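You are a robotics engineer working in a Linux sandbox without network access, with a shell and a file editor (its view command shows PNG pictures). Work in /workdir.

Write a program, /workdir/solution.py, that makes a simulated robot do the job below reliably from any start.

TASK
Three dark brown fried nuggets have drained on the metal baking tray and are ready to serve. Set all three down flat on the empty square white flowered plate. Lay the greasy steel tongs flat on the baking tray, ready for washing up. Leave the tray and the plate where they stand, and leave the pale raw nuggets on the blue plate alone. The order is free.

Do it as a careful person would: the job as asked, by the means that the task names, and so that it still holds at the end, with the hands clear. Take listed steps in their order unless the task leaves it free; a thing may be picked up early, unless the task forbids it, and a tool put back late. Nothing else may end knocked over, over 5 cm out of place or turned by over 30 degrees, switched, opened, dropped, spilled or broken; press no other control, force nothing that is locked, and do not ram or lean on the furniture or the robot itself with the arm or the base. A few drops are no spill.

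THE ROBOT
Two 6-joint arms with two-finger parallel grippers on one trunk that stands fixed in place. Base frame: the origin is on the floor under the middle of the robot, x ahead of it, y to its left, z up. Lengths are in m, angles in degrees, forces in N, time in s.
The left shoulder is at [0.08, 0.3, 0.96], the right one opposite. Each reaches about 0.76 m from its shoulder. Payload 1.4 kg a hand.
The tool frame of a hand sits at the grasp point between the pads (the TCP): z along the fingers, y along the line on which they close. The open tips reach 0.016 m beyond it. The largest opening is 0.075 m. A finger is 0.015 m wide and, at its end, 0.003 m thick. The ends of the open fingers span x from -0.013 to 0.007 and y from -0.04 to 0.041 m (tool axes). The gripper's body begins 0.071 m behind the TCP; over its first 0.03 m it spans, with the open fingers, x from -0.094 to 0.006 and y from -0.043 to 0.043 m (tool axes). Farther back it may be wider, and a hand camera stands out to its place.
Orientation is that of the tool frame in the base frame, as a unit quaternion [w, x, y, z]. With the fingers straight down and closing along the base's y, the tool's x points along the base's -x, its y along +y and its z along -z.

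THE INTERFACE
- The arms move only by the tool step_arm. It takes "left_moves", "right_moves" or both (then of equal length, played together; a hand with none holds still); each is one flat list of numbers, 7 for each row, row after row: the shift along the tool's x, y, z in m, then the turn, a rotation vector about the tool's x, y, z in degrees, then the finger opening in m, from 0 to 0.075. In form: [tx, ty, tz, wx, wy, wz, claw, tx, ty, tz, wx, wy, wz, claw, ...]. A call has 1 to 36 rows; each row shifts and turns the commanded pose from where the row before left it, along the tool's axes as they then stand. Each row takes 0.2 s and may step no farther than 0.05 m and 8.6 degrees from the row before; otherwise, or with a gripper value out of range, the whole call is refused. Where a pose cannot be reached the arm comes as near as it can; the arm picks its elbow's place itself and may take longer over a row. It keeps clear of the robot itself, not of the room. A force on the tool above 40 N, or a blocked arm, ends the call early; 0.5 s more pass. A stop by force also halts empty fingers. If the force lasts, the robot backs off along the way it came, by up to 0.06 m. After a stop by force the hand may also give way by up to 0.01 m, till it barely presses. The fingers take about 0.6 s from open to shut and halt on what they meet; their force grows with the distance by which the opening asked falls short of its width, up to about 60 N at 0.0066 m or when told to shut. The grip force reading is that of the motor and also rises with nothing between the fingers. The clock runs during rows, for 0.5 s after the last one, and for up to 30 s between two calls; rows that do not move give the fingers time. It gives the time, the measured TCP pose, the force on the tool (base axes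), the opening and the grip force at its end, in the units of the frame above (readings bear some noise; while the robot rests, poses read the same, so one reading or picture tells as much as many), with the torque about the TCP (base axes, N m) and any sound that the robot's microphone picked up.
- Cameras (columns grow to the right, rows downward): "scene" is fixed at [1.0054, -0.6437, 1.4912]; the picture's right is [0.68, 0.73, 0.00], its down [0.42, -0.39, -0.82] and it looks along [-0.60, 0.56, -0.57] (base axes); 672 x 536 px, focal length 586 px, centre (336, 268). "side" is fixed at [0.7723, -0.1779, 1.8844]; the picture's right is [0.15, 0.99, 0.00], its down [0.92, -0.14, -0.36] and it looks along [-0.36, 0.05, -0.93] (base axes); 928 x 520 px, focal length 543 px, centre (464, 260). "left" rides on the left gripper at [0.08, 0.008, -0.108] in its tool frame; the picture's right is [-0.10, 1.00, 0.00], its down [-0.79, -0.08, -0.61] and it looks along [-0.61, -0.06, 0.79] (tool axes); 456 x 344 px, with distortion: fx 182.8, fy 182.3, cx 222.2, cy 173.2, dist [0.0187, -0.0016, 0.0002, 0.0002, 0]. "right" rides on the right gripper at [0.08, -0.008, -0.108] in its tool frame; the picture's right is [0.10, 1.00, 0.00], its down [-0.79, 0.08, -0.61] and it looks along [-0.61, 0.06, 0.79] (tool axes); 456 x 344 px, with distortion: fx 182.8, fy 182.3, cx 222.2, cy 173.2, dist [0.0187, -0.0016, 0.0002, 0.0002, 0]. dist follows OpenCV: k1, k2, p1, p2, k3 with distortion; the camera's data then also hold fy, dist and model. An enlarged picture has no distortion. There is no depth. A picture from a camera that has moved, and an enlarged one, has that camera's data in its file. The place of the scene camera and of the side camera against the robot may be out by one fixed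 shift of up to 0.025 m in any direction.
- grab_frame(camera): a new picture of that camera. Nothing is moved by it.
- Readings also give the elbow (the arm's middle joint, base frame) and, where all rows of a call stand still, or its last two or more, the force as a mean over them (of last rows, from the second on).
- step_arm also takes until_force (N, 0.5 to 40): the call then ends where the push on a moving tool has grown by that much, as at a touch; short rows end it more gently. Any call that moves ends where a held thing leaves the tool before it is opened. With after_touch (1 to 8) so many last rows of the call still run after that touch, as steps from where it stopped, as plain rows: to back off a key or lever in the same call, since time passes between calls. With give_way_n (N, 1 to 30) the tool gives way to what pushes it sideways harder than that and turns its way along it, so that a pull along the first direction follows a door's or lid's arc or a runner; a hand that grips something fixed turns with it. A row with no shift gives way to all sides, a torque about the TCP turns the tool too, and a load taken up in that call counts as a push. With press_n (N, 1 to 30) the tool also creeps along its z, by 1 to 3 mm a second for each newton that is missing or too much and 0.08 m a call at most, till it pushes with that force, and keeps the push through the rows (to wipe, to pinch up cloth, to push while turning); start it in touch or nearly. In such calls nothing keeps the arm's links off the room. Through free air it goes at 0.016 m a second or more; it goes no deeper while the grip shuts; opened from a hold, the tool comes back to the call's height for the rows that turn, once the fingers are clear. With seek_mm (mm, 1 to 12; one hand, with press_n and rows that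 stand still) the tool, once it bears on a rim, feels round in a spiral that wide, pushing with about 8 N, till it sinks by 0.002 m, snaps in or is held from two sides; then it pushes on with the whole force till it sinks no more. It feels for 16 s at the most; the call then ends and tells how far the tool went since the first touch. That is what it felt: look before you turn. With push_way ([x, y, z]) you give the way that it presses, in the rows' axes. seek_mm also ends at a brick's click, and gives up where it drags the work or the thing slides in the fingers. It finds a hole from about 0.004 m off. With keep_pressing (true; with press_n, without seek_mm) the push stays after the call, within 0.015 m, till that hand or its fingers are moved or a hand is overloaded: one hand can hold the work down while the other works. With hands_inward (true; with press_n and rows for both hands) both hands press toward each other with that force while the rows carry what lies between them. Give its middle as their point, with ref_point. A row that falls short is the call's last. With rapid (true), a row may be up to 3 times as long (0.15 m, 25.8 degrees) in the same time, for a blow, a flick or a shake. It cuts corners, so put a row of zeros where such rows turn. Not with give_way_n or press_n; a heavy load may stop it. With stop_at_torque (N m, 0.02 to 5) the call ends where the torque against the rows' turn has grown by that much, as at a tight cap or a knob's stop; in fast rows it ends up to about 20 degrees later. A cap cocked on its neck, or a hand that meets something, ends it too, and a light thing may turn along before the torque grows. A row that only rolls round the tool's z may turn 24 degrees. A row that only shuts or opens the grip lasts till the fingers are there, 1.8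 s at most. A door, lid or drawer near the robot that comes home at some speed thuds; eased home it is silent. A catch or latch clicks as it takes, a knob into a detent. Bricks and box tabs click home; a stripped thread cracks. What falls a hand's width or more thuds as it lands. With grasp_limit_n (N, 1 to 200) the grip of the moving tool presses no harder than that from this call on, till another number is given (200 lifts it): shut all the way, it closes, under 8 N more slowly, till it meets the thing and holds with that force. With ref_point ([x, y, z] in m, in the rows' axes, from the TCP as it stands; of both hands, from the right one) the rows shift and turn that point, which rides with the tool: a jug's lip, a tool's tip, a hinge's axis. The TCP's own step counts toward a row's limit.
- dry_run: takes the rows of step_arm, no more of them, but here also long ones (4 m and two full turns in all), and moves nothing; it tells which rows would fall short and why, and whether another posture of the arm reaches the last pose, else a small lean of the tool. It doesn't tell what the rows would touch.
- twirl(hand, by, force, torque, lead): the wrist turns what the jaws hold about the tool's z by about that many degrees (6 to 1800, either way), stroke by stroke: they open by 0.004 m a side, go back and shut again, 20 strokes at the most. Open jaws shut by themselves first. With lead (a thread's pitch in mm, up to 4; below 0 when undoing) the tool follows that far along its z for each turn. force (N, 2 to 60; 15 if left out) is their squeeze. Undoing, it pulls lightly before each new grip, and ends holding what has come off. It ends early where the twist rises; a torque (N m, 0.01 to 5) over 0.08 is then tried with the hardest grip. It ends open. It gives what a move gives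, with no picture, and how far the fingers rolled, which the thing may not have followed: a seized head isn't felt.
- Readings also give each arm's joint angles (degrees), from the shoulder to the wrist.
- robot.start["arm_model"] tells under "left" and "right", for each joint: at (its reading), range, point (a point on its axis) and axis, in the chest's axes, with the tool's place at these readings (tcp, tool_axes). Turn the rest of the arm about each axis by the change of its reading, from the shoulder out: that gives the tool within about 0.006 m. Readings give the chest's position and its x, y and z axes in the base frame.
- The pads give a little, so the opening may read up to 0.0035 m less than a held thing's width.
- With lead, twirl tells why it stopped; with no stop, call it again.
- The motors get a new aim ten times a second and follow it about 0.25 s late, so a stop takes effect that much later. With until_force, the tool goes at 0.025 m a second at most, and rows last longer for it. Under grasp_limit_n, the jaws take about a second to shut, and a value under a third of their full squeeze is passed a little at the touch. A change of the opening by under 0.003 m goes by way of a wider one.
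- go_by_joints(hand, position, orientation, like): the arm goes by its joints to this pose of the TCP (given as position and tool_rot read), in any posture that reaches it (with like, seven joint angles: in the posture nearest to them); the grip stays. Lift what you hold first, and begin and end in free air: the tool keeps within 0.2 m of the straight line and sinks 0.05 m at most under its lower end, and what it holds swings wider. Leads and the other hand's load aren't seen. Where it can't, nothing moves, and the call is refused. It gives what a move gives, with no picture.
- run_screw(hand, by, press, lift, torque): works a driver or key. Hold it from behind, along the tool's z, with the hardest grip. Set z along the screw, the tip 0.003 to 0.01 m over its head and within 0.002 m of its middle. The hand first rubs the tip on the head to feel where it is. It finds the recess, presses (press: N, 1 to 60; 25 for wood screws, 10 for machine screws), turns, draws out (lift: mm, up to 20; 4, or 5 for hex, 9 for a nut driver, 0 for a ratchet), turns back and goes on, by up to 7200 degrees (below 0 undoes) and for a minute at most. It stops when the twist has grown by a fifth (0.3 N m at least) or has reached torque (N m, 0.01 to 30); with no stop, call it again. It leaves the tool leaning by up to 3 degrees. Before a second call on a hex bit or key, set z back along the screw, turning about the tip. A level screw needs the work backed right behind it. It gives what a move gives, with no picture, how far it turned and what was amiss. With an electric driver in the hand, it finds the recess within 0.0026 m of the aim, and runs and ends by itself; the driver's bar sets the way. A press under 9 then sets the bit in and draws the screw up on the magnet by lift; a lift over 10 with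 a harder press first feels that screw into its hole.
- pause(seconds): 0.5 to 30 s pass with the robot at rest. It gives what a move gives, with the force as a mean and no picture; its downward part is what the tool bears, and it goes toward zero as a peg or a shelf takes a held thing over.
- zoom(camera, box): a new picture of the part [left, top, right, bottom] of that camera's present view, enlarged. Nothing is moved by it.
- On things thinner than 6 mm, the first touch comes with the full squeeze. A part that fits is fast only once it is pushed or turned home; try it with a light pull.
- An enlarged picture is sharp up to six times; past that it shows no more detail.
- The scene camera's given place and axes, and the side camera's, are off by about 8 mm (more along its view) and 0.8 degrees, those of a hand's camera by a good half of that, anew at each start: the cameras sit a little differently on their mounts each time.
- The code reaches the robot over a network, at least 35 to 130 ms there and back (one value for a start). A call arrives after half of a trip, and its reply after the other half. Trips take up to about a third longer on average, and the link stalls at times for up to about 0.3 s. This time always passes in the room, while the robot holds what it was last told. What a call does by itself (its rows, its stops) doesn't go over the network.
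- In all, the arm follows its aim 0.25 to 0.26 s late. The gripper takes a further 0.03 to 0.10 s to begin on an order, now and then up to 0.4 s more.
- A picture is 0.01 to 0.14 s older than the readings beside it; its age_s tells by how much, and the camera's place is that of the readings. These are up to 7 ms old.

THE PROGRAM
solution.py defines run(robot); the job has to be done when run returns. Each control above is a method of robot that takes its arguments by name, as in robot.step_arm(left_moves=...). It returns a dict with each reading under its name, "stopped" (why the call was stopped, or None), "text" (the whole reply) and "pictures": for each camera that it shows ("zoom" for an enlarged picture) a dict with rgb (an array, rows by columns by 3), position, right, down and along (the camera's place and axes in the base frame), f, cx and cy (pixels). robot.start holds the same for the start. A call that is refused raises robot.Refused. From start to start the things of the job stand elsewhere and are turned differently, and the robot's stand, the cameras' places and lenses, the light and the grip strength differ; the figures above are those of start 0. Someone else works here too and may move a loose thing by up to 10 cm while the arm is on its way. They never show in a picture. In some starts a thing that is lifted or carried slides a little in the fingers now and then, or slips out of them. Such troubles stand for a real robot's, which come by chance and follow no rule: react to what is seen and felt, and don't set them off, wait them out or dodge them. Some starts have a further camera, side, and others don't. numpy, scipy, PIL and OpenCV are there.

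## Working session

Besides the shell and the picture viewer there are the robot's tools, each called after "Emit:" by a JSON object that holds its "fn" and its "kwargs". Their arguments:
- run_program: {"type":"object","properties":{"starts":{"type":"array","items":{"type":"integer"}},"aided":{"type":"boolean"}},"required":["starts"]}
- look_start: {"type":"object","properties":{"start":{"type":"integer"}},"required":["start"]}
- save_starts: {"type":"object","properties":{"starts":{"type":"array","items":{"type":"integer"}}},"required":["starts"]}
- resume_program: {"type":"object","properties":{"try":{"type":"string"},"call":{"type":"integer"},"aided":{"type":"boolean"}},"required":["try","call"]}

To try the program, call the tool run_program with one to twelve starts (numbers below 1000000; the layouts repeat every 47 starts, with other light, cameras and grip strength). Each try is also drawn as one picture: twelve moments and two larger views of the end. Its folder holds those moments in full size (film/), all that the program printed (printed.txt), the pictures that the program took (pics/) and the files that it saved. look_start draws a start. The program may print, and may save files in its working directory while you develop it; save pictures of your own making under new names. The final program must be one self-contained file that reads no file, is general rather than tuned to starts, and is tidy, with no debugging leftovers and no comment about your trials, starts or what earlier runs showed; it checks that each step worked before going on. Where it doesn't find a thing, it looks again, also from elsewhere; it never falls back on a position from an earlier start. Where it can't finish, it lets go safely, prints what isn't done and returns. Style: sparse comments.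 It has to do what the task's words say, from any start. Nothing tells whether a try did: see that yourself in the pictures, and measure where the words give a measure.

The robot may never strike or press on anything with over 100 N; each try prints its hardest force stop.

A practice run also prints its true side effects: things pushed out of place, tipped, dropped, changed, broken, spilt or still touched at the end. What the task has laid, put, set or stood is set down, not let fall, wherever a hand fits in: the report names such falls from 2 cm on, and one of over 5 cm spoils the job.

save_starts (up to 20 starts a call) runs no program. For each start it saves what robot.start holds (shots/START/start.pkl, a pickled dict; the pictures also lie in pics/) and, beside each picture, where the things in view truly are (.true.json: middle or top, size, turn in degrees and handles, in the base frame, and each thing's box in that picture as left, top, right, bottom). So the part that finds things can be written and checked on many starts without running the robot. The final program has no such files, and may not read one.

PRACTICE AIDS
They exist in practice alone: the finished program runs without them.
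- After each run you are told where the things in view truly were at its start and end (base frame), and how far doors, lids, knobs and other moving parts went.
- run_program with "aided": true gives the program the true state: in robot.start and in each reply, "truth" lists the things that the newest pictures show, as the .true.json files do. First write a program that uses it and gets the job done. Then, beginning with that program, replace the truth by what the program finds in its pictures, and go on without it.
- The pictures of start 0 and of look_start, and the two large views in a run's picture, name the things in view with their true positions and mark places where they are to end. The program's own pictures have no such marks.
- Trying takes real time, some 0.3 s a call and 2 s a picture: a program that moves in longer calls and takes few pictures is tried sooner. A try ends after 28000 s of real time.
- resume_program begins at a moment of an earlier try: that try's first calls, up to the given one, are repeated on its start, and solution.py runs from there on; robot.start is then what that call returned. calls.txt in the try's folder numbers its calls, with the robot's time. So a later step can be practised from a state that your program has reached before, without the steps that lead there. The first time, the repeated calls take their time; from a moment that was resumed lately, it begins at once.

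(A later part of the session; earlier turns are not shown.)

```bash
cd /workdir/dev; R="015_*" python3 sumry.py | cut -c1-330
```

```text
015_start12 
   @7 Pr1.6(89,40,-4) s[14,22,5]0.92 Pr2.7(81,40,-8) s[1,-1,-0]0.93 d[0,-10,-13] w45 U57 W46 W57 W71 W66 w45 O61 L19 
   @43 Pl1.9(-80,28,0) s[1,-18,-2]0.89 Pl2.0(-80,28,0) s[-2,1,2]0.89 d[0,4,-5] w47 U59 W46 W62 W57 w47 O57 L18 
   @76 Pr2.2(14,44,-8) s[14,-2,-10]0.77 s[-0,-4,1]0.75 d[-12,-6,-11] w45 U58 W46 W69 W56 still[-0,0]0.48/0.68 w45 O56 L17 
   @110 Pl3.1(-68,44,4) s[3,-5,2]0.82 d[-2,7,-12] w45 U60 W45 W57 w45 O57 L18 
   @137 Pr1.3(63,40,0) s[-12,7,7]0.92 s[1,1,-1]0.93 d[-2,-14,-9] w45 U58 W46 W59 W61 w45 O61 L20 
   @167 
   Tside 0.47/0.58 m-163 Pl2.4(1,43,0) z[7,12]2/0.56 i[17,12]3/0.53 Pl2.8(4,43,0) h[-5,0]-0/0.63 d[71,13,-11] w13 w13 U56 W36 W55 W53 still[-0,-1]0.41/0.58 W53 W53 W52 w13 L16 
   Tside 0.65/0.62 m24 <<True True>> END cpu 69.316
015_start38 
   @7 Pr3.0(82,44,-8) s[-6,1,2]0.93 d[-9,-8,-6] w46 U58 W47 W59 W68 W60 w46 O60 L18 
   @38 Pr3.1(76,48,-4) s[-2,-8,3]0.94 d[-7,4,-6] w47 U60 W48 W57 W71 W64 w47 O60 L19 
   @70 Pr6.3(57,44,-12) s[-1,-2,1]0.90 d[-4,2,-13] w51 U60 W47 W57 W64 still[-0,2]0.51/0.70 w49 O55 L19 
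   @104 
   Tside 0.53/0.69 m-228 Pl17.6(19,49,-12) z[-2,-4]-2/0.54 i[7,-6]-2/0.55 Pl20.4(13,49,-12) h[1,2]1/0.50 d[104,62,-10] w15 w15 U52 W45 W52 W53 W55 W53 W55 w15 L11 
   Tside 0.65/0.64 m29 <<True True>> END cpu 47.879
015_start42 
   @7 Pr2.6(-68,44,8) s[17,5,-9]0.85 s[-2,1,4]0.83 d[-4,6,-7] w48 U59 W51 W62 W71 W65 w47 O65 L18 
   @41 Pr2.5(75,44,-4) s[-2,15,1]0.94 s[0,-1,0]0.94 d[-6,2,-1] w47 U61 W50 W59 W71 W61 w47 O61 L18 
   @77 Pr6.3(64,44,-12) s[2,4,-1]0.92 d[-4,-6,-6] w51 U54 W46 W60 W69 w51 O61 L19 
   @109 
   Tside 0.53/0.63 m-129 Pl16.5(-7,49,-12) z[-1,-12]-1/0.53 i[10,-15]-1/0.53 Pl25.9(-8,52,-12) h[-1,3]0/0.48 d[120,-5,-5] w15 w15 U53 W56 W55 W54 W55 W55 W54 w15 L10 
   Tside 0.75/0.60 m21 <<True True>> END cpu 48.895
015_start85 
   @7 Pr2.8(71,44,0) s[-9,-3,1]0.92 s[-1,-2,1]0.92 d[-10,-4,-5] w47 U60 W50 W55 W72 W57 w47 O59 L19 
   @44 Pr3.0(75,48,-4) s[-1,-2,2]0.95 d[-8,3,-5] w47 U57 W50 W54 W72 W63 still[0,-0]0.40/0.59 w47 O62 L19 
   @74 Pr6.0(55,44,-12) s[-0,-1,1]0.92 d[-5,-1,-12] w53 U59 W46 W55 W72 w53 O57 L19 
   @106 
   Tside 0.36/0.48 m-216 
   Tscene 0.53/0.61 m-228 Pl20.0(16,49,-12) z[-1,-7]-2/0.54 i[9,-8]-2/0.51 Pl25.4(10,49,-12) h[0,2]0/0.49 d[103,61,-9] w14 w14 U56 W44 W55 still[0,-0]0.40/0.55 W54 W55 W56 w14 L12 
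   Tside 0.74/0.60 m28 <<True True>> END cpu 57.933
015_start86 
   @7 Pr3.1(82,44,-8) s[12,-10,-3]0.90 s[1,0,-2]0.90 d[-7,-2,-3] w45 U61 W50 W57 W76 W64 still[-1,0]0.50/0.79 w45 O59 L18 
   @43 Pl3.9(-81,44,4) s[6,-30,2]0.68 <<the nugget may have been moved>> 
   @53 Pl4.3(-81,48,4) s[-2,10,3]0.70 s[0,-1,-0]0.69 d[-13,16,-9] w47 U54 W38 W63 w45 O46 L17 REACH 
   @89 Pr1.6(-0,44,0) s[2,-9,-1]0.79 s[1,-2,2]0.82 d[-9,7,1] w47 U60 W46 W68 W67 w47 O58 L19 
   @124 Pl7.5(-53,52,12) s[-8,14,16]0.79 s[9,-11,-4]0.82 s[-1,1,1]0.80 d[-14,14,-25] w44 U55 W57 W68 w44 O58 L17 
   @173 Pr2.5(64,44,-4) s[-2,12,-3]0.90 s[-1,-0,1]0.90 d[-6,-2,-1] w48 U55 W47 W58 W60 W62 w48 O62 L19 
   @211 
   Tside 0.61/0.63 m-181 Pl1.9(18,40,0) z[5,11]-1/0.64 i[6,11]-1/0.64 Pl1.8(17,40,0) h[9,1]-0/0.57 d[50,30,-14] w13 w13 U57 W46 W53 W54 W63 W63 w13 L16 
   Tside 0.73/0.63 m22 <<True True>> END cpu 73.23
```

```bash
cd /workdir/dev; ls; wc -l a_head.py b_see.py b_tongs.py c_move.py d_plan.py e_job.py z_dev.py build.py; cat a_head.py c_move.py
```

```text
a_head.py
b_see.py
b_tongs.py
build.py
c_move.py
common.py
d_plan.py
e_job.py
ev1.pkl
ev1.py
ev2.out
ev2.pkl
ev2.py
ev3.py
ev4.py
kin.py
lib0.py
old1
p0.py
p1.py
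p2.py
pics.py
sumry.py
t10.py
t11.py
t12.py
t13.py
t14.py
t15.py
t2.py
t3.py
t4.py
t5.py
t6.py
t7.py
t8.py
t9.py
z_dev.py
   68 a_head.py
  324 b_see.py
  111 b_tongs.py
  214 c_move.py
  262 d_plan.py
  348 e_job.py
   66 z_dev.py
    8 build.py
 1401 total
"""Serve three fried nuggets from the baking tray onto the square plate, then lay the tongs on the tray."""
import itertools
from collections import namedtuple

import cv2
import numpy as np
from scipy import fft
from scipy.optimize import least_squares
from scipy.spatial.transform import Rotation

# Heights and sizes (m). Sizes are half-extents.
COUNTER = 0.914
TRAY_FLOOR, TRAY_RIM = 0.918, 0.932
PLATE_FLOOR, PLATE_RIM = 0.919, 0.944
TRAY_OUTER, TRAY_FLAT = np.array([0.195, 0.135]), np.array([0.1775, 0.1175])
PLATE_OUTER, PLATE_FLAT = 0.126, 0.074
NUGGET = np.array([0.037, 0.0265, 0.016])
NUGGET_Z = TRAY_FLOOR + NUGGET[2]
TONGS_HALF, TONGS_Z = 0.1535, 0.928
WELL_SEEN = 0.72
WORKSPACE = (0.2, 1.1, -0.75, 0.7)
UP = np.array([0.0, 0.0, 1.0])

# `lift` is how much higher than expected a thing seems to lie, as it does to a hand that hangs low.
Thing = namedtuple("Thing", "xy yaw score lift", defaults=(0.0,))


def rot2(deg):
    c, s = np.cos(np.radians(deg)), np.sin(np.radians(deg))
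    return np.array([[c, -s], [s, c]])


def way(deg):
    return rot2(deg)[:, 0]


def bearing(vector):
    return np.degrees(np.arctan2(vector[..., 1], vector[..., 0]))


def wrap(deg, period=360):
    return (deg + period / 2) % period - period / 2


def at(xy, z):
    xy = np.asarray(xy, float)
    return np.concatenate([xy, np.broadcast_to(z, xy.shape[:-1])[..., None]], -1)


def local(thing, xy):
    return (np.asarray(xy) - thing.xy) @ rot2(thing.yaw)


def gap(a, b):
    return np.linalg.norm(np.asarray(a) - b, axis=-1)


def around(xy, half):
    return xy[0] - half, xy[0] + half, xy[1] - half, xy[1] + half


def choices(*axes):
    return np.array(list(itertools.product(*axes)), float)


def blur(image, sigma):
    return cv2.GaussianBlur(image.astype(np.float32), (0, 0), sigma)



# ---------------------------------------------------------------- moving

SIDE = {"left": 1, "right": -1}
OPEN = 0.075


class Setback(Exception):
    """A step did not work; the caller looks again and retries."""


def orient(angles):
    """Tool axes for (heading, pitch, roll). Pitch leans the fingers toward the heading, lowering the camera."""
    angles = np.asarray(angles, float)
    turn = Rotation.from_euler("ZXY", (angles[..., [0, 2, 1]] * [1, 1, -1]).reshape(-1, 3), degrees=True)
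    return turn.as_matrix().reshape(angles.shape + (3,)) * [-1, 1, -1]


def angles_of(axes):
    return Rotation.from_matrix(axes * [-1, 1, -1]).as_euler("ZXY", degrees=True)[[0, 2, 1]] * [1, -1, 1]


def slack(arm, position, axes):
    """Margin to the arm's reach and its wrist's stops, from closed-form kinematics (m; a degree counts 2 mm)."""
    x, z = axes[..., 0], axes[..., 2]
    wrist = position - 0.044 * x - 0.1663 * z - arm.base
    radius = np.linalg.norm(wrist[..., :2], axis=-1)
    out = at(wrist[..., :2] / radius[..., None], 0.0)
    lean = np.arctan2((z * out).sum(-1), -z[..., 2])
    r, h = radius - 0.02 - 0.074 * np.sin(lean), wrist[..., 2] + 0.074 * np.cos(lean)
    span, upper, fore = np.hypot(r, h), 0.264, 0.2522
    forearm = np.arctan2(r, h) + np.arccos(np.clip((fore ** 2 + span ** 2 - upper ** 2) / (2 * fore * span), -1, 1))
    bend = np.degrees(np.pi - forearm - lean) - 13.76
    level = -np.cos(lean)[..., None] * out - np.sin(lean)[..., None] * UP
    twist = np.degrees(np.arctan2((x * np.cross(z, level)).sum(-1), (x * level).sum(-1)))
    return np.min([0.513 - span, span - 0.17, (87 - abs(bend)) * 0.002, (116 - abs(twist)) * 0.002], 0)


def leaned(arm, position, axes):
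    """The axes, leaned outward just as far as the arm needs to get there."""
    pivot = at(way(bearing(position - arm.base) - 90), 0.0)
    options = Rotation.from_rotvec(np.outer(np.arange(0, 50, 0.5), pivot), degrees=True).as_matrix() @ axes
    margin = slack(arm, position, options)
    return options[np.minimum(margin, 0).argmax()]


class Arm:
    """One arm: its commanded pose (aim) and its readings, both less its offset from what the fixed cameras see."""

    def __init__(self, robot, hand):
        self.robot, self.hand, self.claw = robot, hand, OPEN
        self.base, self.offset, self.lined_up = np.array([0.06, 0.3 * SIDE[hand], 0.96]), np.zeros(3), False
        self.read(robot.start)
        self.aim, self.aim_axes = self.position, self.axes
        self.lens_shift = np.zeros(3)
        self.calibrate(View(robot.start["pictures"][hand]))

    def read(self, reply):
        self.position = reply[self.hand + "_position"] - self.offset
        self.axes = Rotation.from_quat(np.roll(reply[self.hand + "_tool_rot"], -1)).as_matrix()
        self.width = reply[self.hand + "_grip_width"]

    def correct(self, shift):
        self.offset = self.offset + shift
        self.base, self.position, self.aim = self.base - shift, self.position - shift, self.aim - shift

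    def span(self, xy):
        return gap(xy, self.base[:2])

    def calibrate(self, view):
        """Find how the hand camera sits on its mount from the outline of the dark fingers."""
        inner = np.linspace((-0.007, 0, 0.014), (-0.043, 0, -0.035), 10)
        outer = np.linspace((0.005, 0.002, 0.015), (0.007, 0.007, -0.02), 10)
        beside, within = (self.position + np.vstack([
            (line + [0, self.width / 2 + d * out, 0]) * [1, side, 1]
            for line, out in ((inner, -1), (outer, 1)) for side in (-1, 1)]) @ self.axes.T for d in (0.0011, -0.0011))
        light, shift = blur(view.log[..., 1], 0.6), np.zeros(3)
        for step in (0.0016, 0.0004):
            shifts = shift + choices(*[np.arange(-6, 7) * step] * 3) * [1, 1, 1.6] @ view.axes
            contrast = view.sample(light, beside - shifts[:, None]) - view.sample(light, within - shifts[:, None])
            score = np.tanh(contrast / 0.8).mean(1)
            shift = shifts[score.argmax()]
        if score.max() > 0.3:
            self.lens_shift = shift @ self.axes
        note("lens", self.hand, self.lens_shift, score.max())  #dev

    def look(self, box=None):
        """The hand camera's view, or an enlarged part of it, with the gripper masked out."""
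        if box is None:
            picture = self.robot.grab_frame(camera=self.hand)["pictures"][self.hand]
        else:
            picture = self.robot.zoom(camera=self.hand, box=box)["pictures"]["zoom"]
        view = View(picture, self.axes @ self.lens_shift - self.offset)
        finger = np.vstack([choices((-0.009, 0.007), (-0.002, 0.004), (0.017,)),
                            choices((-0.075, 0.008), (-0.002, 0.03), (-0.063,))]) + [0, self.width / 2, 0]
        pieces = np.array([finger, finger * [1, -1, 1], choices((-0.095, 0.008), (-0.05, 0.05), (-0.06, -0.12))])
        view.clear = fill_pieces(view.clear.shape, view.project(self.position + pieces @ self.axes.T)) == 0
        keep(view, self)  #dev
        return view

    def play(self, rows, **options):
        for start in range(0, len(rows), 36):
            moves = [float(v) for v in np.ravel(rows[start:start + 36])]
            try:
                reply = self.robot.step_arm(**{self.hand + "_moves": moves}, **options)
            except self.robot.Refused as refusal:
                self.aim, self.aim_axes = self.position, self.axes
                raise Setback(f"a move of the {self.hand} hand was refused: {refusal}") from None
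            self.read(reply)
            if reply["stopped"] or any("out of reach" in key for key in reply):
                self.aim, self.aim_axes = self.position, self.axes
                note("  STOPPED", reply["stopped"], [(k, v) for k, v in reply.items() if "out of reach" in k])  #dev
                if reply["stopped"]:
                    raise Setback(f"the {self.hand} hand was stopped: {reply['stopped']}")
                return

    def rows_to(self, position, axes):
        turn = Rotation.from_matrix(self.aim_axes.T @ axes).as_rotvec(degrees=True)
        count = int(max(gap(position, self.aim) / 0.048, np.linalg.norm(turn) / 8.4)) + 1
        shift, rows = (position - self.aim) / count, []
        for _ in range(count):
            rows.append([*self.aim_axes.T @ shift, *turn / count, self.claw])
            self.aim = self.aim + shift
            self.aim_axes = self.aim_axes @ Rotation.from_rotvec(turn / count, degrees=True).as_matrix()
        return rows

    def glide(self, position, angles=None, step=0.03):
        """Move the aim along a straight line, easing in and out."""
        start, first = self.aim, angles_of(self.aim_axes)
        last = first if angles is None else np.asarray(angles, float)
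        count = int(max(gap(position, start) / step, abs(last - first).max() / 6)) + 2
        rows = []
        for t in np.arange(1, count + 1) / count:
            s = t - 0.6 * np.sin(2 * np.pi * t) / (2 * np.pi)
            point = start + (position - start) * s
            rows += self.rows_to(point, leaned(self, point, orient(first + (last - first) * s)))
        self.play(rows)

    def settle(self, position, angles, tolerance=0.002, tries=4):
        """Trim the aim until the readings show the pose, since the joints sag and stick."""
        for _ in range(tries):
            error, tilt = position - self.position, angles - angles_of(self.axes)
            if np.linalg.norm(error) < tolerance and abs(tilt).max() < 1.2:
                break
            self.glide(position + np.clip(self.aim + error - position, (-0.025, -0.025, -0.012), (0.025, 0.025, 0.04)),
                       angles + np.clip(angles_of(self.aim_axes) + tilt - angles, -7, 7), 0.01)
        note("  settled", _, (position - self.position) * 1000, angles - angles_of(self.axes), "aim", (self.aim - position) * 1000)  #dev
        return gap(position, self.position)

    def shift(self, position, angles, step):
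        """Move by as much as the readings lie off the pose, which keeps the trim that the aim has."""
        trim = np.clip(self.aim - self.position, -0.025, (0.025, 0.025, 0.04))
        self.glide(position + trim, angles + np.clip(angles_of(self.aim_axes) - angles_of(self.axes), -7, 7), step)

    def arrive(self, position, angles, tolerance=0.003):
        if self.settle(position, angles, tolerance) > 0.02:
            raise Setback(f"the {self.hand} hand did not get to where it was sent")

    def hover(self, position, angles):
        """Come to a pose from above."""
        if gap(position, self.position) > 0.06:
            self.glide(position + 0.03 * UP, angles)
        self.glide(position, angles)
        self.arrive(position, angles)

    def lift(self, position, angles):
        self.glide(position, angles, 0.012)
        self.arrive(position, angles, 0.004)

    def stretches(self, position, angles, length):
        """Poses along the way, at which the trim can be renewed."""
        start, first = self.position, angles_of(self.axes)
        count = int((gap(position, start) + 0.001 * abs(angles - first).max()) / length) + 1
        return [(start + (position - start) * k / count, first + (angles - first) * k / count) for k in range(1, count + 1)]

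    def ferry(self, position, angles):
        for pose in self.stretches(position, angles, 0.1):
            self.shift(*pose, 0.025)
            spy("way", self)  #dev
        self.arrive(position, angles)

    def grip(self, opening, seconds=0.4, **options):
        self.claw = float(np.clip(opening, 0, OPEN))
        self.play([[0, 0, 0, 0, 0, 0, self.claw]] * round(seconds / 0.2), **options)

    def sink(self, position, angles, tries=2):
        self.shift(position, angles, 0.008)
        self.settle(position, angles, 0.003, tries)

    def let_go(self, opening):
        self.grip(opening, 1.0)
        self.glide(self.aim + 0.06 * upward(self.axes), step=0.012)

    def rise(self, height):
        if self.position[2] < height - 0.01:
            self.glide(at(self.aim[:2], height))

    def park(self):
        """Draw the hand up and aside, out of the cameras' way."""
        side = SIDE[self.hand]
        spot = at(self.base[:2] + 0.27 * way(50 * side), 1.02)
        if gap(spot, self.position) > 0.03:
            if self.position[2] < COUNTER - 0.01:
                self.glide(self.aim + [-0.03, 0, 0.005])
            self.rise(1.01)
            self.claw = OPEN
            self.glide(spot, (50 * side, 8, 0), 0.04)

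    def overlook(self):
        """Hold the camera high, looking across the counter."""
        side = SIDE[self.hand]
        self.glide(at(self.aim[:2], 1.15), step=0.04)
        self.glide(self.base + [0.4, 0.06 * side, 0.24], (-80 * side, 12, 25 * side), 0.04)
```

```bash
cd /workdir/dev; cat e_job.py; cat z_dev.py build.py
```

```text
# ---------------------------------------------------------------- the job

SURE_SHIFT = 0.022


def moved(thing, shift, turn=0):
    return thing._replace(xy=thing.xy + shift, yaw=thing.yaw + turn)


def locate_tray(view, tilt=0.5):
    """The tray; its apparent size also corrects the camera's height."""
    tray = find_tray(view)
    for spread in ((0.008, 0.008, 2, 0.015, tilt, tilt), (0.004, 0.004, 1, 0.005, 0.6 * tilt, 0.6 * tilt)):
        tray, (height, _, _) = snap(view, tray, tray_edges(view, tray), 0.02, spread)
        view.eye[2] -= height
    return tray


def snap_tray(view, tray):
    return snap(view, tray, tray_edges(view, tray), 0.02, (0.008, 0.008, 2, 0.002, 0.3, 0.3))[0]


def snap_plate(view, plate):
    return snap(view, plate, plate_edges(), 0.01, (0.006, 0.006, 3, 0.003, 0.1, 0.1))[0]


class Job:
    def __init__(self, robot):
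        self.robot = robot
        self.arms = {hand: Arm(robot, hand) for hand in SIDE}
        self.mounts = {name: np.zeros(3) for name in ("side", "scene") if name in robot.start["pictures"]}
        self.scene = Scene(list(self.arms.values()), None, None, [])
        self.doubt = None
        self.tongs_carried = 0

    def picture(self, camera, box=None):
        if camera in self.arms:
            return self.arms[camera].look(box)
        if box is None:
            view = View(self.robot.grab_frame(camera=camera)["pictures"][camera], self.mounts[camera])
        else:
            view = View(self.robot.zoom(camera=camera, box=box)["pictures"]["zoom"], self.mounts[camera])
        keep(view, None, camera, self.mounts[camera])  #dev
        return view

    def views(self):
        """One view after another, from more and more places, all lined up on the tray."""
        first = None
        for lookout in ([], ["left"], ["right"]):
            for arm in self.arms.values():
                arm.park()
            for hand in lookout:
                self.arms[hand].overlook()
            for camera in [*self.mounts, *lookout]:
                view = self.picture(camera)
                eye = view.eye.copy()
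                tray = locate_tray(view, 2.5 if camera in lookout else 0.5)
                note("view", lookout, camera, tray)  #dev
                if tray.score < 0.25 or first and gap(tray.xy, first.xy) > 0.08:
                    continue
                first = first or tray
                view.eye[:2] += first.xy - tray.xy
                if camera in self.mounts:
                    self.mounts[camera] = self.mounts[camera] + view.eye - eye
                yield camera, view, first

    def line_up(self, arm, shift):
        """The hand's camera sees things this far from where they were expected; the first such shift goes for both arms."""
        for other in self.arms.values():
            if other is arm or not other.lined_up:
                wanted = other.offset + shift * [1, 1, other is arm]
                other.correct(np.clip(wanted, (-0.07, -0.07, -0.012), (0.07, 0.07, 0.024)) - other.offset)
        arm.lined_up = True

    def survey(self):
        tray, plates, nuggets = None, [], []
        for _, view, tray in self.views():
            plates.append(snap_plate(view, find_plate(view, tray)))
            dishes = self.scene._replace(tray=tray, plate=max(plates, key=lambda p: p.score))
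            for nugget in find_nuggets(view):
                ray = at(nugget.xy, NUGGET_Z) - view.eye
                for _ in range(2):
                    nugget = nugget._replace(xy=view.hit(ray, resting(dishes, nugget)[0][2]))
                if nugget.score > 0.55 and all(gap(nugget.xy, n.xy) > 0.03 or n.score < nugget.score for n in nuggets):
                    nuggets = [n for n in nuggets if gap(nugget.xy, n.xy) > 0.03] + [nugget]
            if dishes.plate.score > 0.3 and sum(n.score > WELL_SEEN for n in nuggets) >= 3:
                break
        if not plates or max(p.score for p in plates) < 0.2:
            raise Setback("the plate is not to be seen" if tray else "the tray is not to be seen")
        self.scene = dishes._replace(nuggets=sorted(nuggets, key=lambda n: -n.score)[:3])
        if self.doubt and any(gap(n.xy, self.doubt[0]) < 0.008 for n in nuggets):
            self.line_up(*self.doubt[1:])
        self.doubt = None
        note_scene(self.scene, self.mounts)  #dev

    def shift_of(self, dish):
        """How far the tray or the plate has been moved since it was last surveyed."""
        view, box = self.picture(next(iter(self.mounts))), around(dish.xy, 0.32)
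        is_tray = dish is self.scene.tray
        refine = snap_tray if is_tray else snap_plate
        seen = refine(view, dish)
        note("still", seen.xy - dish.xy, seen.score, dish.score)  #dev
        if seen.score < 0.8 * dish.score:
            anew = refine(view, find_tray(view, box) if is_tray else find_plate(view, self.scene.tray, box))
            note("anew", anew.xy - dish.xy, anew.score)  #dev
            if anew.score > seen.score + 0.08 and gap(anew.xy, dish.xy) < 0.13:
                seen = anew
        sure = gap(seen.xy, dish.xy) > 0.01 and seen.score > 0.6 * dish.score
        return at((seen.xy - dish.xy) * sure, 0.0)

    def aim_at_nugget(self, plan, planner):
        """Hover over the nugget and correct the arm until its camera agrees with the survey."""
        arm, nugget = plan.arm, plan.thing
        poses = [resting(self.scene, n) for n in sorted(self.scene.nuggets, key=lambda n: n is not nugget)]
        for _ in range(5):
            arm.hover(plan.pick + (HOVER + 0.01 * (not arm.lined_up)) * upward(orient(plan.pick_angles)), plan.pick_angles)
            shift, score, agreeing = track_nuggets(arm.look(), poses)
            note("seen", shift, score, agreeing)  #dev
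            if score < 0.45:
                raise Setback("the nugget is not where it was")
            if np.linalg.norm(shift[:2]) > SURE_SHIFT and not agreeing:
                if np.linalg.norm(shift[:2]) < (0.036 if arm.lined_up else 0.065):
                    self.doubt = nugget.xy, arm, shift
                raise Setback("the nugget may have been moved")
            self.line_up(arm, shift)
            if np.linalg.norm(shift) < 0.009:
                return plan
            if np.isinf(strain(arm, np.array([plan.pick, plan.place]), orient([plan.pick_angles, plan.place_angles]))).any():
                plan = planner(self.scene, nugget)
                note_plan(plan, self.scene)  #dev
                if plan is None or plan.arm is not arm:
                    raise Setback("the nugget needs another grasp")
        raise Setback("the hand could not be lined up with the nugget")

    def descend(self, plan):
        """Down till the fingertips rest lightly on what the thing lies on."""
        arm, up = plan.arm, upward(orient(plan.pick_angles))
        arm.sink(plan.pick + 0.028 * up, plan.pick_angles, 4)
        arm.sink(plan.pick - (0.007 + 0.4 * max(arm.offset[2], 0)) * up, plan.pick_angles)
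        spy("down", plan.arm)  #dev

    def carry(self, plan, opening, transfer):
        """Run the transfer of a gripped thing; if that fails, set the thing down where it came from."""
        arm = plan.arm
        # Heights count from where the grip has come to be; the hand hangs the lower the farther it reaches.
        higher = (arm.position - plan.pick) * UP
        droop = 0.02 * (arm.span(plan.place[:2]) - arm.span(plan.pick[:2])) * UP
        plan = plan._replace(pick=plan.pick + higher, place=plan.place + higher + droop)
        try:
            transfer(arm, plan)
        except Setback:
            arm.grip(0, 1.8)
            if arm.width > 0.002:
                if gap(arm.position[:2], plan.pick[:2]) > 0.02:
                    arm.lift(at(arm.position[:2], plan.pick[2] + TONGS_CARRY), angles_of(arm.axes))
                    arm.ferry(plan.pick + TONGS_CARRY * UP, plan.pick_angles)
                arm.sink(plan.pick, plan.pick_angles)
            raise
        finally:
            arm.let_go(opening)

    def transfer_nugget(self, arm, plan):
        arm.lift(plan.pick + CARRY * UP, plan.pick_angles)
        spy("up", arm)  #dev
        arm.ferry(plan.place + CARRY * UP, plan.place_angles)
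        onto_plate = plate_radius(self.scene.plate, plan.goal.xy) < PLATE_OUTER
        place = plan.place + self.shift_of(self.scene.plate if onto_plate else self.scene.tray)
        if gap(place, plan.place) > 0:
            arm.ferry(place + CARRY * UP, plan.place_angles)
        note("width", arm.width)  #dev
        if arm.width < 0.015:
            raise Setback("the nugget slipped out")
        spy("over", arm)  #dev
        arm.sink(place - 0.002 * UP, plan.place_angles)
        spy("laid", arm)  #dev

    def move_nugget(self, plan, planner):
        note_plan(plan, self.scene)  #dev
        arm, plan = plan.arm, self.aim_at_nugget(plan, planner)
        self.descend(plan)
        arm.grip(0, 1.6, grasp_limit_n=14)
        note("width", arm.width)  #dev
        if not 0.022 < arm.width < 0.072:
            arm.let_go(OPEN)
            raise Setback("the fingers did not get hold of the nugget")
        if arm.width < 0.037:
            # It is held on edge: set down aslant, it keels over flat.
            place = plan.place + 0.008 * UP
            slants = [np.r_[plan.place_angles[:2], roll] for roll in (-25, 25)]
            plan = plan._replace(place=place, place_angles=max(slants, key=lambda a: slack(arm, place, orient(a))))
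        self.carry(plan, arm.width + 0.016, self.transfer_nugget)

    def nuggets_step(self):
        """Move one nugget on; true once all three are seen on the plate."""
        self.survey()
        if all(served(self.scene, n) for n in self.scene.nuggets):
            if len(self.scene.nuggets) < 3:
                raise Setback("a nugget is not to be seen")
            return True
        plan, planner = next_nugget_move(self.scene)
        offset = plan.arm.offset
        try:
            self.move_nugget(plan, planner)
        except Setback:
            if not self.doubt:
                plan.arm.correct((offset - plan.arm.offset) / 2)
                self.scene = self.scene._replace(failed=(*self.scene.failed, plan))
            raise
        return False

    def enlarged(self, camera, view, tongs):
        box = choices((-0.2, 0.2), (-0.05, 0.05), [TONGS_Z]) if camera in self.mounts else choices((-0.18, 0.18), (-0.03, 0.03), (0.91, 0.95))
        ends = view.project(posed(box, tongs))
        size = np.array(view.clear.shape[::-1])
        half = size * min(max((np.ptp(ends, axis=0) / size).max(), 0.2), 1) / 2
        middle = np.clip(ends.mean(0), half, size - half)
        close = self.picture(camera, [int(v) for v in (*(middle - half), *(middle + half))])
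        close.eye = view.eye
        return close

    def find_tongs(self):
        best = None
        for camera, view, tray in self.views():
            tilt = 2 if camera in self.arms else 0.5
            spread = (0.012, 0.004, 1.5, 0.003, tilt, tilt)
            box = (tray.xy[0] - 0.3, tray.xy[0] + 0.45, WORKSPACE[2] / 2, WORKSPACE[3])
            rough = max((fit_tongs(view, t, spread, rounds=2) for t in search_tongs(view, tray, box)), key=lambda t: t.score)
            tongs = fit_tongs(self.enlarged(camera, view, rough), rough, spread)
            note_tongs(camera, rough, tongs, tray)  #dev
            if best is None or tongs.score > best[1].score:
                best = tray, tongs
            if tongs.score > 0.5:
                break
        if best is None or best[1].score < 0.3:
            raise Setback("the tongs are not to be seen")
        self.scene = self.scene._replace(tray=best[0])
        return best[1]

    def aim_at_tongs(self, plan):
        """Look at the near end of the tongs, then at the spot to grip, and follow what the hand camera shows."""
        arm, scene = plan.arm, self.scene
        for look in range(4):
            tongs, ahead = plan.thing, way(plan.pick_angles[0])
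            back = max(TONGS_HALF - 0.03 + (plan.pick[:2] - tongs.xy) @ ahead, 0)
            arm.hover(plan.pick + at(-back * ahead, HOVER + 0.006), plan.pick_angles)
            Tap.tag = "inspect"  #dev
            view = arm.look()
            seen = fit_tongs(view, tongs, (0.025, 0.012, 3, 0.006, 1.5, 1.5), rounds=5)
            rest = fit_tongs.rest  #dev
            Tap.tag = "inspect_zoom"  #dev
            z = fit_tongs(self.enlarged(arm.hand, view, seen), seen, (0.012, 0.004, 1.5, 0.006, 1.5, 1.5), rounds=5)  #dev
            note("zoomed", local(tongs, z.xy), wrap(z.yaw - tongs.yaw), z.score, fit_tongs.rest)  #dev
            fit_tongs.rest = rest  #dev
            shift, turn = seen.xy - tongs.xy, wrap(seen.yaw - tongs.yaw)
            size = np.linalg.norm(shift)
            note("inspect", local(tongs, seen.xy), turn, seen.score, fit_tongs.rest)  #dev
            if seen.score < 0.3:
                raise Setback("the tongs are not where they were")
            if look == 0 and size < 0.06 and abs(turn) < 8:
                # As much of this as the arm itself may be off by goes for the tray too.
                shift *= SURE_SHIFT / max(size, SURE_SHIFT)
                self.line_up(arm, at(shift, 0.0))
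                seen, scene = moved(seen, -shift), scene._replace(tray=moved(scene.tray, 0, turn))
            plan = plan_tongs(scene, seen)
            note_plan(plan, self.scene)  #dev
            if plan is None or plan.arm is not arm:
                raise Setback("the tongs need another grasp")
            if size < 0.03 and abs(turn) < 8:
                break
        arm.hover(plan.pick + (HOVER + 0.006) * UP, plan.pick_angles)
        Tap.tag = "hover"  #dev
        tongs = plan.thing
        seen = fit_tongs(arm.look(), tongs, (0.003, 0.008, 2, 0.006, 1.5, 1.5))
        across = way(tongs.yaw + 90)
        aside = (seen.xy + rot2(seen.yaw - tongs.yaw) @ (plan.pick[:2] - tongs.xy) - plan.pick[:2]) @ across
        note("hover", local(tongs, seen.xy), wrap(seen.yaw - tongs.yaw), seen.score, aside, fit_tongs.rest)  #dev
        if seen.score < 0.3 or abs(aside) > 0.015:
            raise Setback("the tongs are not where they were")
        self.line_up(arm, at(aside * across, 0.4 * (tongs.lift + seen.lift)))
        return plan

    def transfer_tongs(self, arm, plan):
        overhang = (plan.thing.xy - plan.pick[:2]) @ way(plan.pick_angles[0])
        nose_up = np.array([0, 22 * overhang, 0])
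        arm.lift(plan.pick + TONGS_CARRY * UP, plan.pick_angles + nose_up)
        spy("up", arm)  #dev
        # Should the tray shift meanwhile, the tongs may be touching it: go higher, and follow it.
        shift, higher = np.zeros(3), 0 * UP
        for position, angles in arm.stretches(plan.place + TONGS_CARRY * UP, plan.place_angles + nose_up, 0.055):
            arm.shift(position + shift + higher, angles, 0.015)
            note("  stretch", (position + shift + higher - arm.position) * 1000, (arm.aim - arm.position) * 1000)  #dev
            spy("way", arm)  #dev
            seen = self.shift_of(self.scene.tray)
            if gap(seen, shift) > 0.013:
                shift, higher = seen, 0.025 * UP
                arm.shift(at(arm.position[:2], position[2]) + higher, angles, 0.015)
        arm.ferry(plan.place + shift + higher + TONGS_CARRY * UP, plan.place_angles + nose_up)
        note("width", arm.width)  #dev
        if arm.width < 0.002:
            raise Setback("the tongs slipped out")
        arm.sink(plan.place + shift, plan.place_angles, 3)
        spy("laid", arm)  #dev

    def tongs_step(self):
        """Move the tongs on; true once they are seen lying on the tray's floor."""
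        tongs = self.find_tongs()
        if tongs_margins(self.scene.tray, tongs.xy, tongs.yaw).min() > -0.002 * self.tongs_carried:
            return True
        if self.tongs_carried >= 4:
            raise Setback("the tongs do not come to lie on the tray's floor")
        plan = plan_tongs(self.scene, tongs)
        note_plan(plan, self.scene)  #dev
        if plan is None:
            raise Setback("no grasp reaches the tongs")
        arm, plan = plan.arm, self.aim_at_tongs(plan)
        opening = tongs_opening(local(plan.thing, plan.pick[:2])[0])
        arm.grip(opening, 0.6, grasp_limit_n=200)
        self.descend(plan)
        for _ in range(8):
            before = arm.width
            arm.grip(0, 1.0)
            note("width", arm.width)  #dev
            if before - arm.width < 0.0008:
                break
        if not 0.002 < arm.width < 0.03:
            arm.let_go(opening)
            raise Setback("the fingers did not get hold of the tongs")
        self.tongs_carried += 1
        self.carry(plan, opening, self.transfer_tongs)
        return False

    def repeat(self, step, tries):
        for _ in range(tries):
            try:
                if step():
                    return True
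            except Setback as trouble:
                print("Looking again:", trouble)
        return False


def run(robot):
    job = Job(robot)
    nuggets = job.repeat(job.nuggets_step, 14)
    tongs = job.repeat(job.tongs_step, 7)
    print(nuggets, tongs)


# ---- dev tail
import pickle, time
np.set_printoptions(precision=3, suppress=True, linewidth=200, legacy="1.25")
class Tap:
    last = None; truth = None; kept = []; calls = 0; now = 0
    def __init__(s, robot):
        s.r = robot; s.start = dict(robot.start); s.Refused = robot.Refused; Tap.me = s
        s.start["pictures"] = {k: v for k, v in s.start["pictures"].items() if k not in HIDE}
        Tap.truth = robot.start.get("truth")
    def __getattr__(s, name):
        def call(**kw):
            out = getattr(s.r, name)(**kw); Tap.last = out; Tap.calls += 1
            Tap.now = out.get("time_s", Tap.now)
            if out.get("truth"): Tap.truth = out["truth"]
            return out
        return call
def note(*a):
    LOG.append(" ".join(str(x) for x in ["[%d %.0fs]" % (Tap.calls, Tap.now)] + [round(float(x), 3) if isinstance(x, (float, np.floating)) else x for x in a]))
LOG = []
import builtins
def print(*a):
    note("PRINT", *a); builtins.print(*a)
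def keep(view, arm, camera=None, shift=None):
    pic = list(Tap.last["pictures"].values())[0]
    d = dict(call=Tap.calls, pic={k: v for k, v in pic.items()}, clear=view.clear, truth=Tap.last.get("truth"), tag=getattr(Tap, "tag", ""))
    if arm: d.update(shift=arm.axes @ arm.lens_shift, hand=arm.hand, position=arm.position + arm.offset, axes=arm.axes, width=arm.width)
    else: d.update(shift=shift.copy(), tag=camera + ("_zoom" if "zoom" in Tap.last["pictures"] else ""), clear=None)
    Tap.tag = ""; Tap.kept.append(d)
def note_tongs(camera, rough, tongs, tray):
    note("TONGS", camera, "rough %.2f" % rough.score, local(tray, tongs.xy), tongs.yaw, tongs.score, "margin", tongs_margins(tray, tongs.xy, tongs.yaw))
    for t in true_things("tongs"):
        for r in true_things("baking tray"):
            r = Thing(np.array(r["centre"][:2]), wrap(r["yaw"], 180), 1); c = np.array(t["centre"][:2]) - 0.01 * way(t["yaw"] + 90)
            note("   true", local(r, c), t["yaw"], "tilt", t["tilt"], t["size"], t["foot_top_z"], "margin", tongs_margins(r, c, t["yaw"]))
def true_things(name):
    return [t for t in Tap.truth or [] if t["name"] == name]
def note_scene(sc, offset):
    note("SCENE tray", sc.tray.xy, sc.tray.yaw, sc.tray.score, "plate", sc.plate.xy, sc.plate.yaw, sc.plate.score, "offset", [a.offset for a in sc.arms])
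    note("   nuggets on plate frame", [(local(sc.plate, n.xy), round(n.yaw), round(n.score, 2)) for n in sc.nuggets])
    for p in true_things("square flowered plate"):
        pl = Thing(np.array(p["centre"][:2]), sc.plate.yaw + wrap(p["yaw"] - sc.plate.yaw, 90), 1)
        note("   true", [(local(pl, t["centre"][:2]), t["centre"][2], t["yaw"], t["tilt"]) for t in true_things("fried chicken nugget")])
def note_plan(p, sc):
    if p: note("PLAN", p.arm.hand, p.cost, "pick", p.pick, p.pick_angles, "skew", round(wrap(p.pick_angles[0] - p.thing.yaw, 180)), "place", p.place, p.place_angles, "grip at", local(p.thing, p.pick[:2])[0])
    else: note("PLAN none")
def spy(tag, arm):
    if not SPY: return
    Tap.tag = tag; arm.look(); Tap.tag = ""
    ts = [t for t in Tap.last.get("truth") or [] if t["name"] in ("fried chicken nugget", "tongs")]
    if ts:
        t = min(ts, key=lambda t: gap(t["centre"], arm.position + arm.offset))
        note("  spy", tag, "true - read TCP", (t["centre"] - arm.position - arm.offset) * 1000, "yaw", t["yaw"], "tilt", t["tilt"], "z", t["foot_top_z"])
_run = run
def run(robot):
    t0 = time.process_time()
    try:
        (PROBE or _run)(Tap(robot))
    finally:
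        note("END cpu", time.process_time() - t0)
        open("log.txt", "w").write("\n".join(LOG) + "\n")
        pickle.dump(Tap.kept, open("kept.pkl", "wb"))
HIDE = ()
SPY = False
PROBE = None
import sys,re
parts=''.join(open('/workdir/dev/'+f).read() for f in ('a_head.py','b_see.py','b_tongs.py','c_move.py','d_plan.py','e_job.py'))
if sys.argv[1:]==['final']:
    out=''.join(l for l in parts.splitlines(True) if not l.rstrip().endswith('#dev'))
else:
    out=parts+open('/workdir/dev/z_dev.py').read()+''.join((open('/workdir/dev/'+a).read() if a.endswith('.py') else a)+'\n' for a in sys.argv[1:])
compile(out,'solution.py','exec')
open('/workdir/solution.py','w').write(out);print(len(out.splitlines()),'lines')
```

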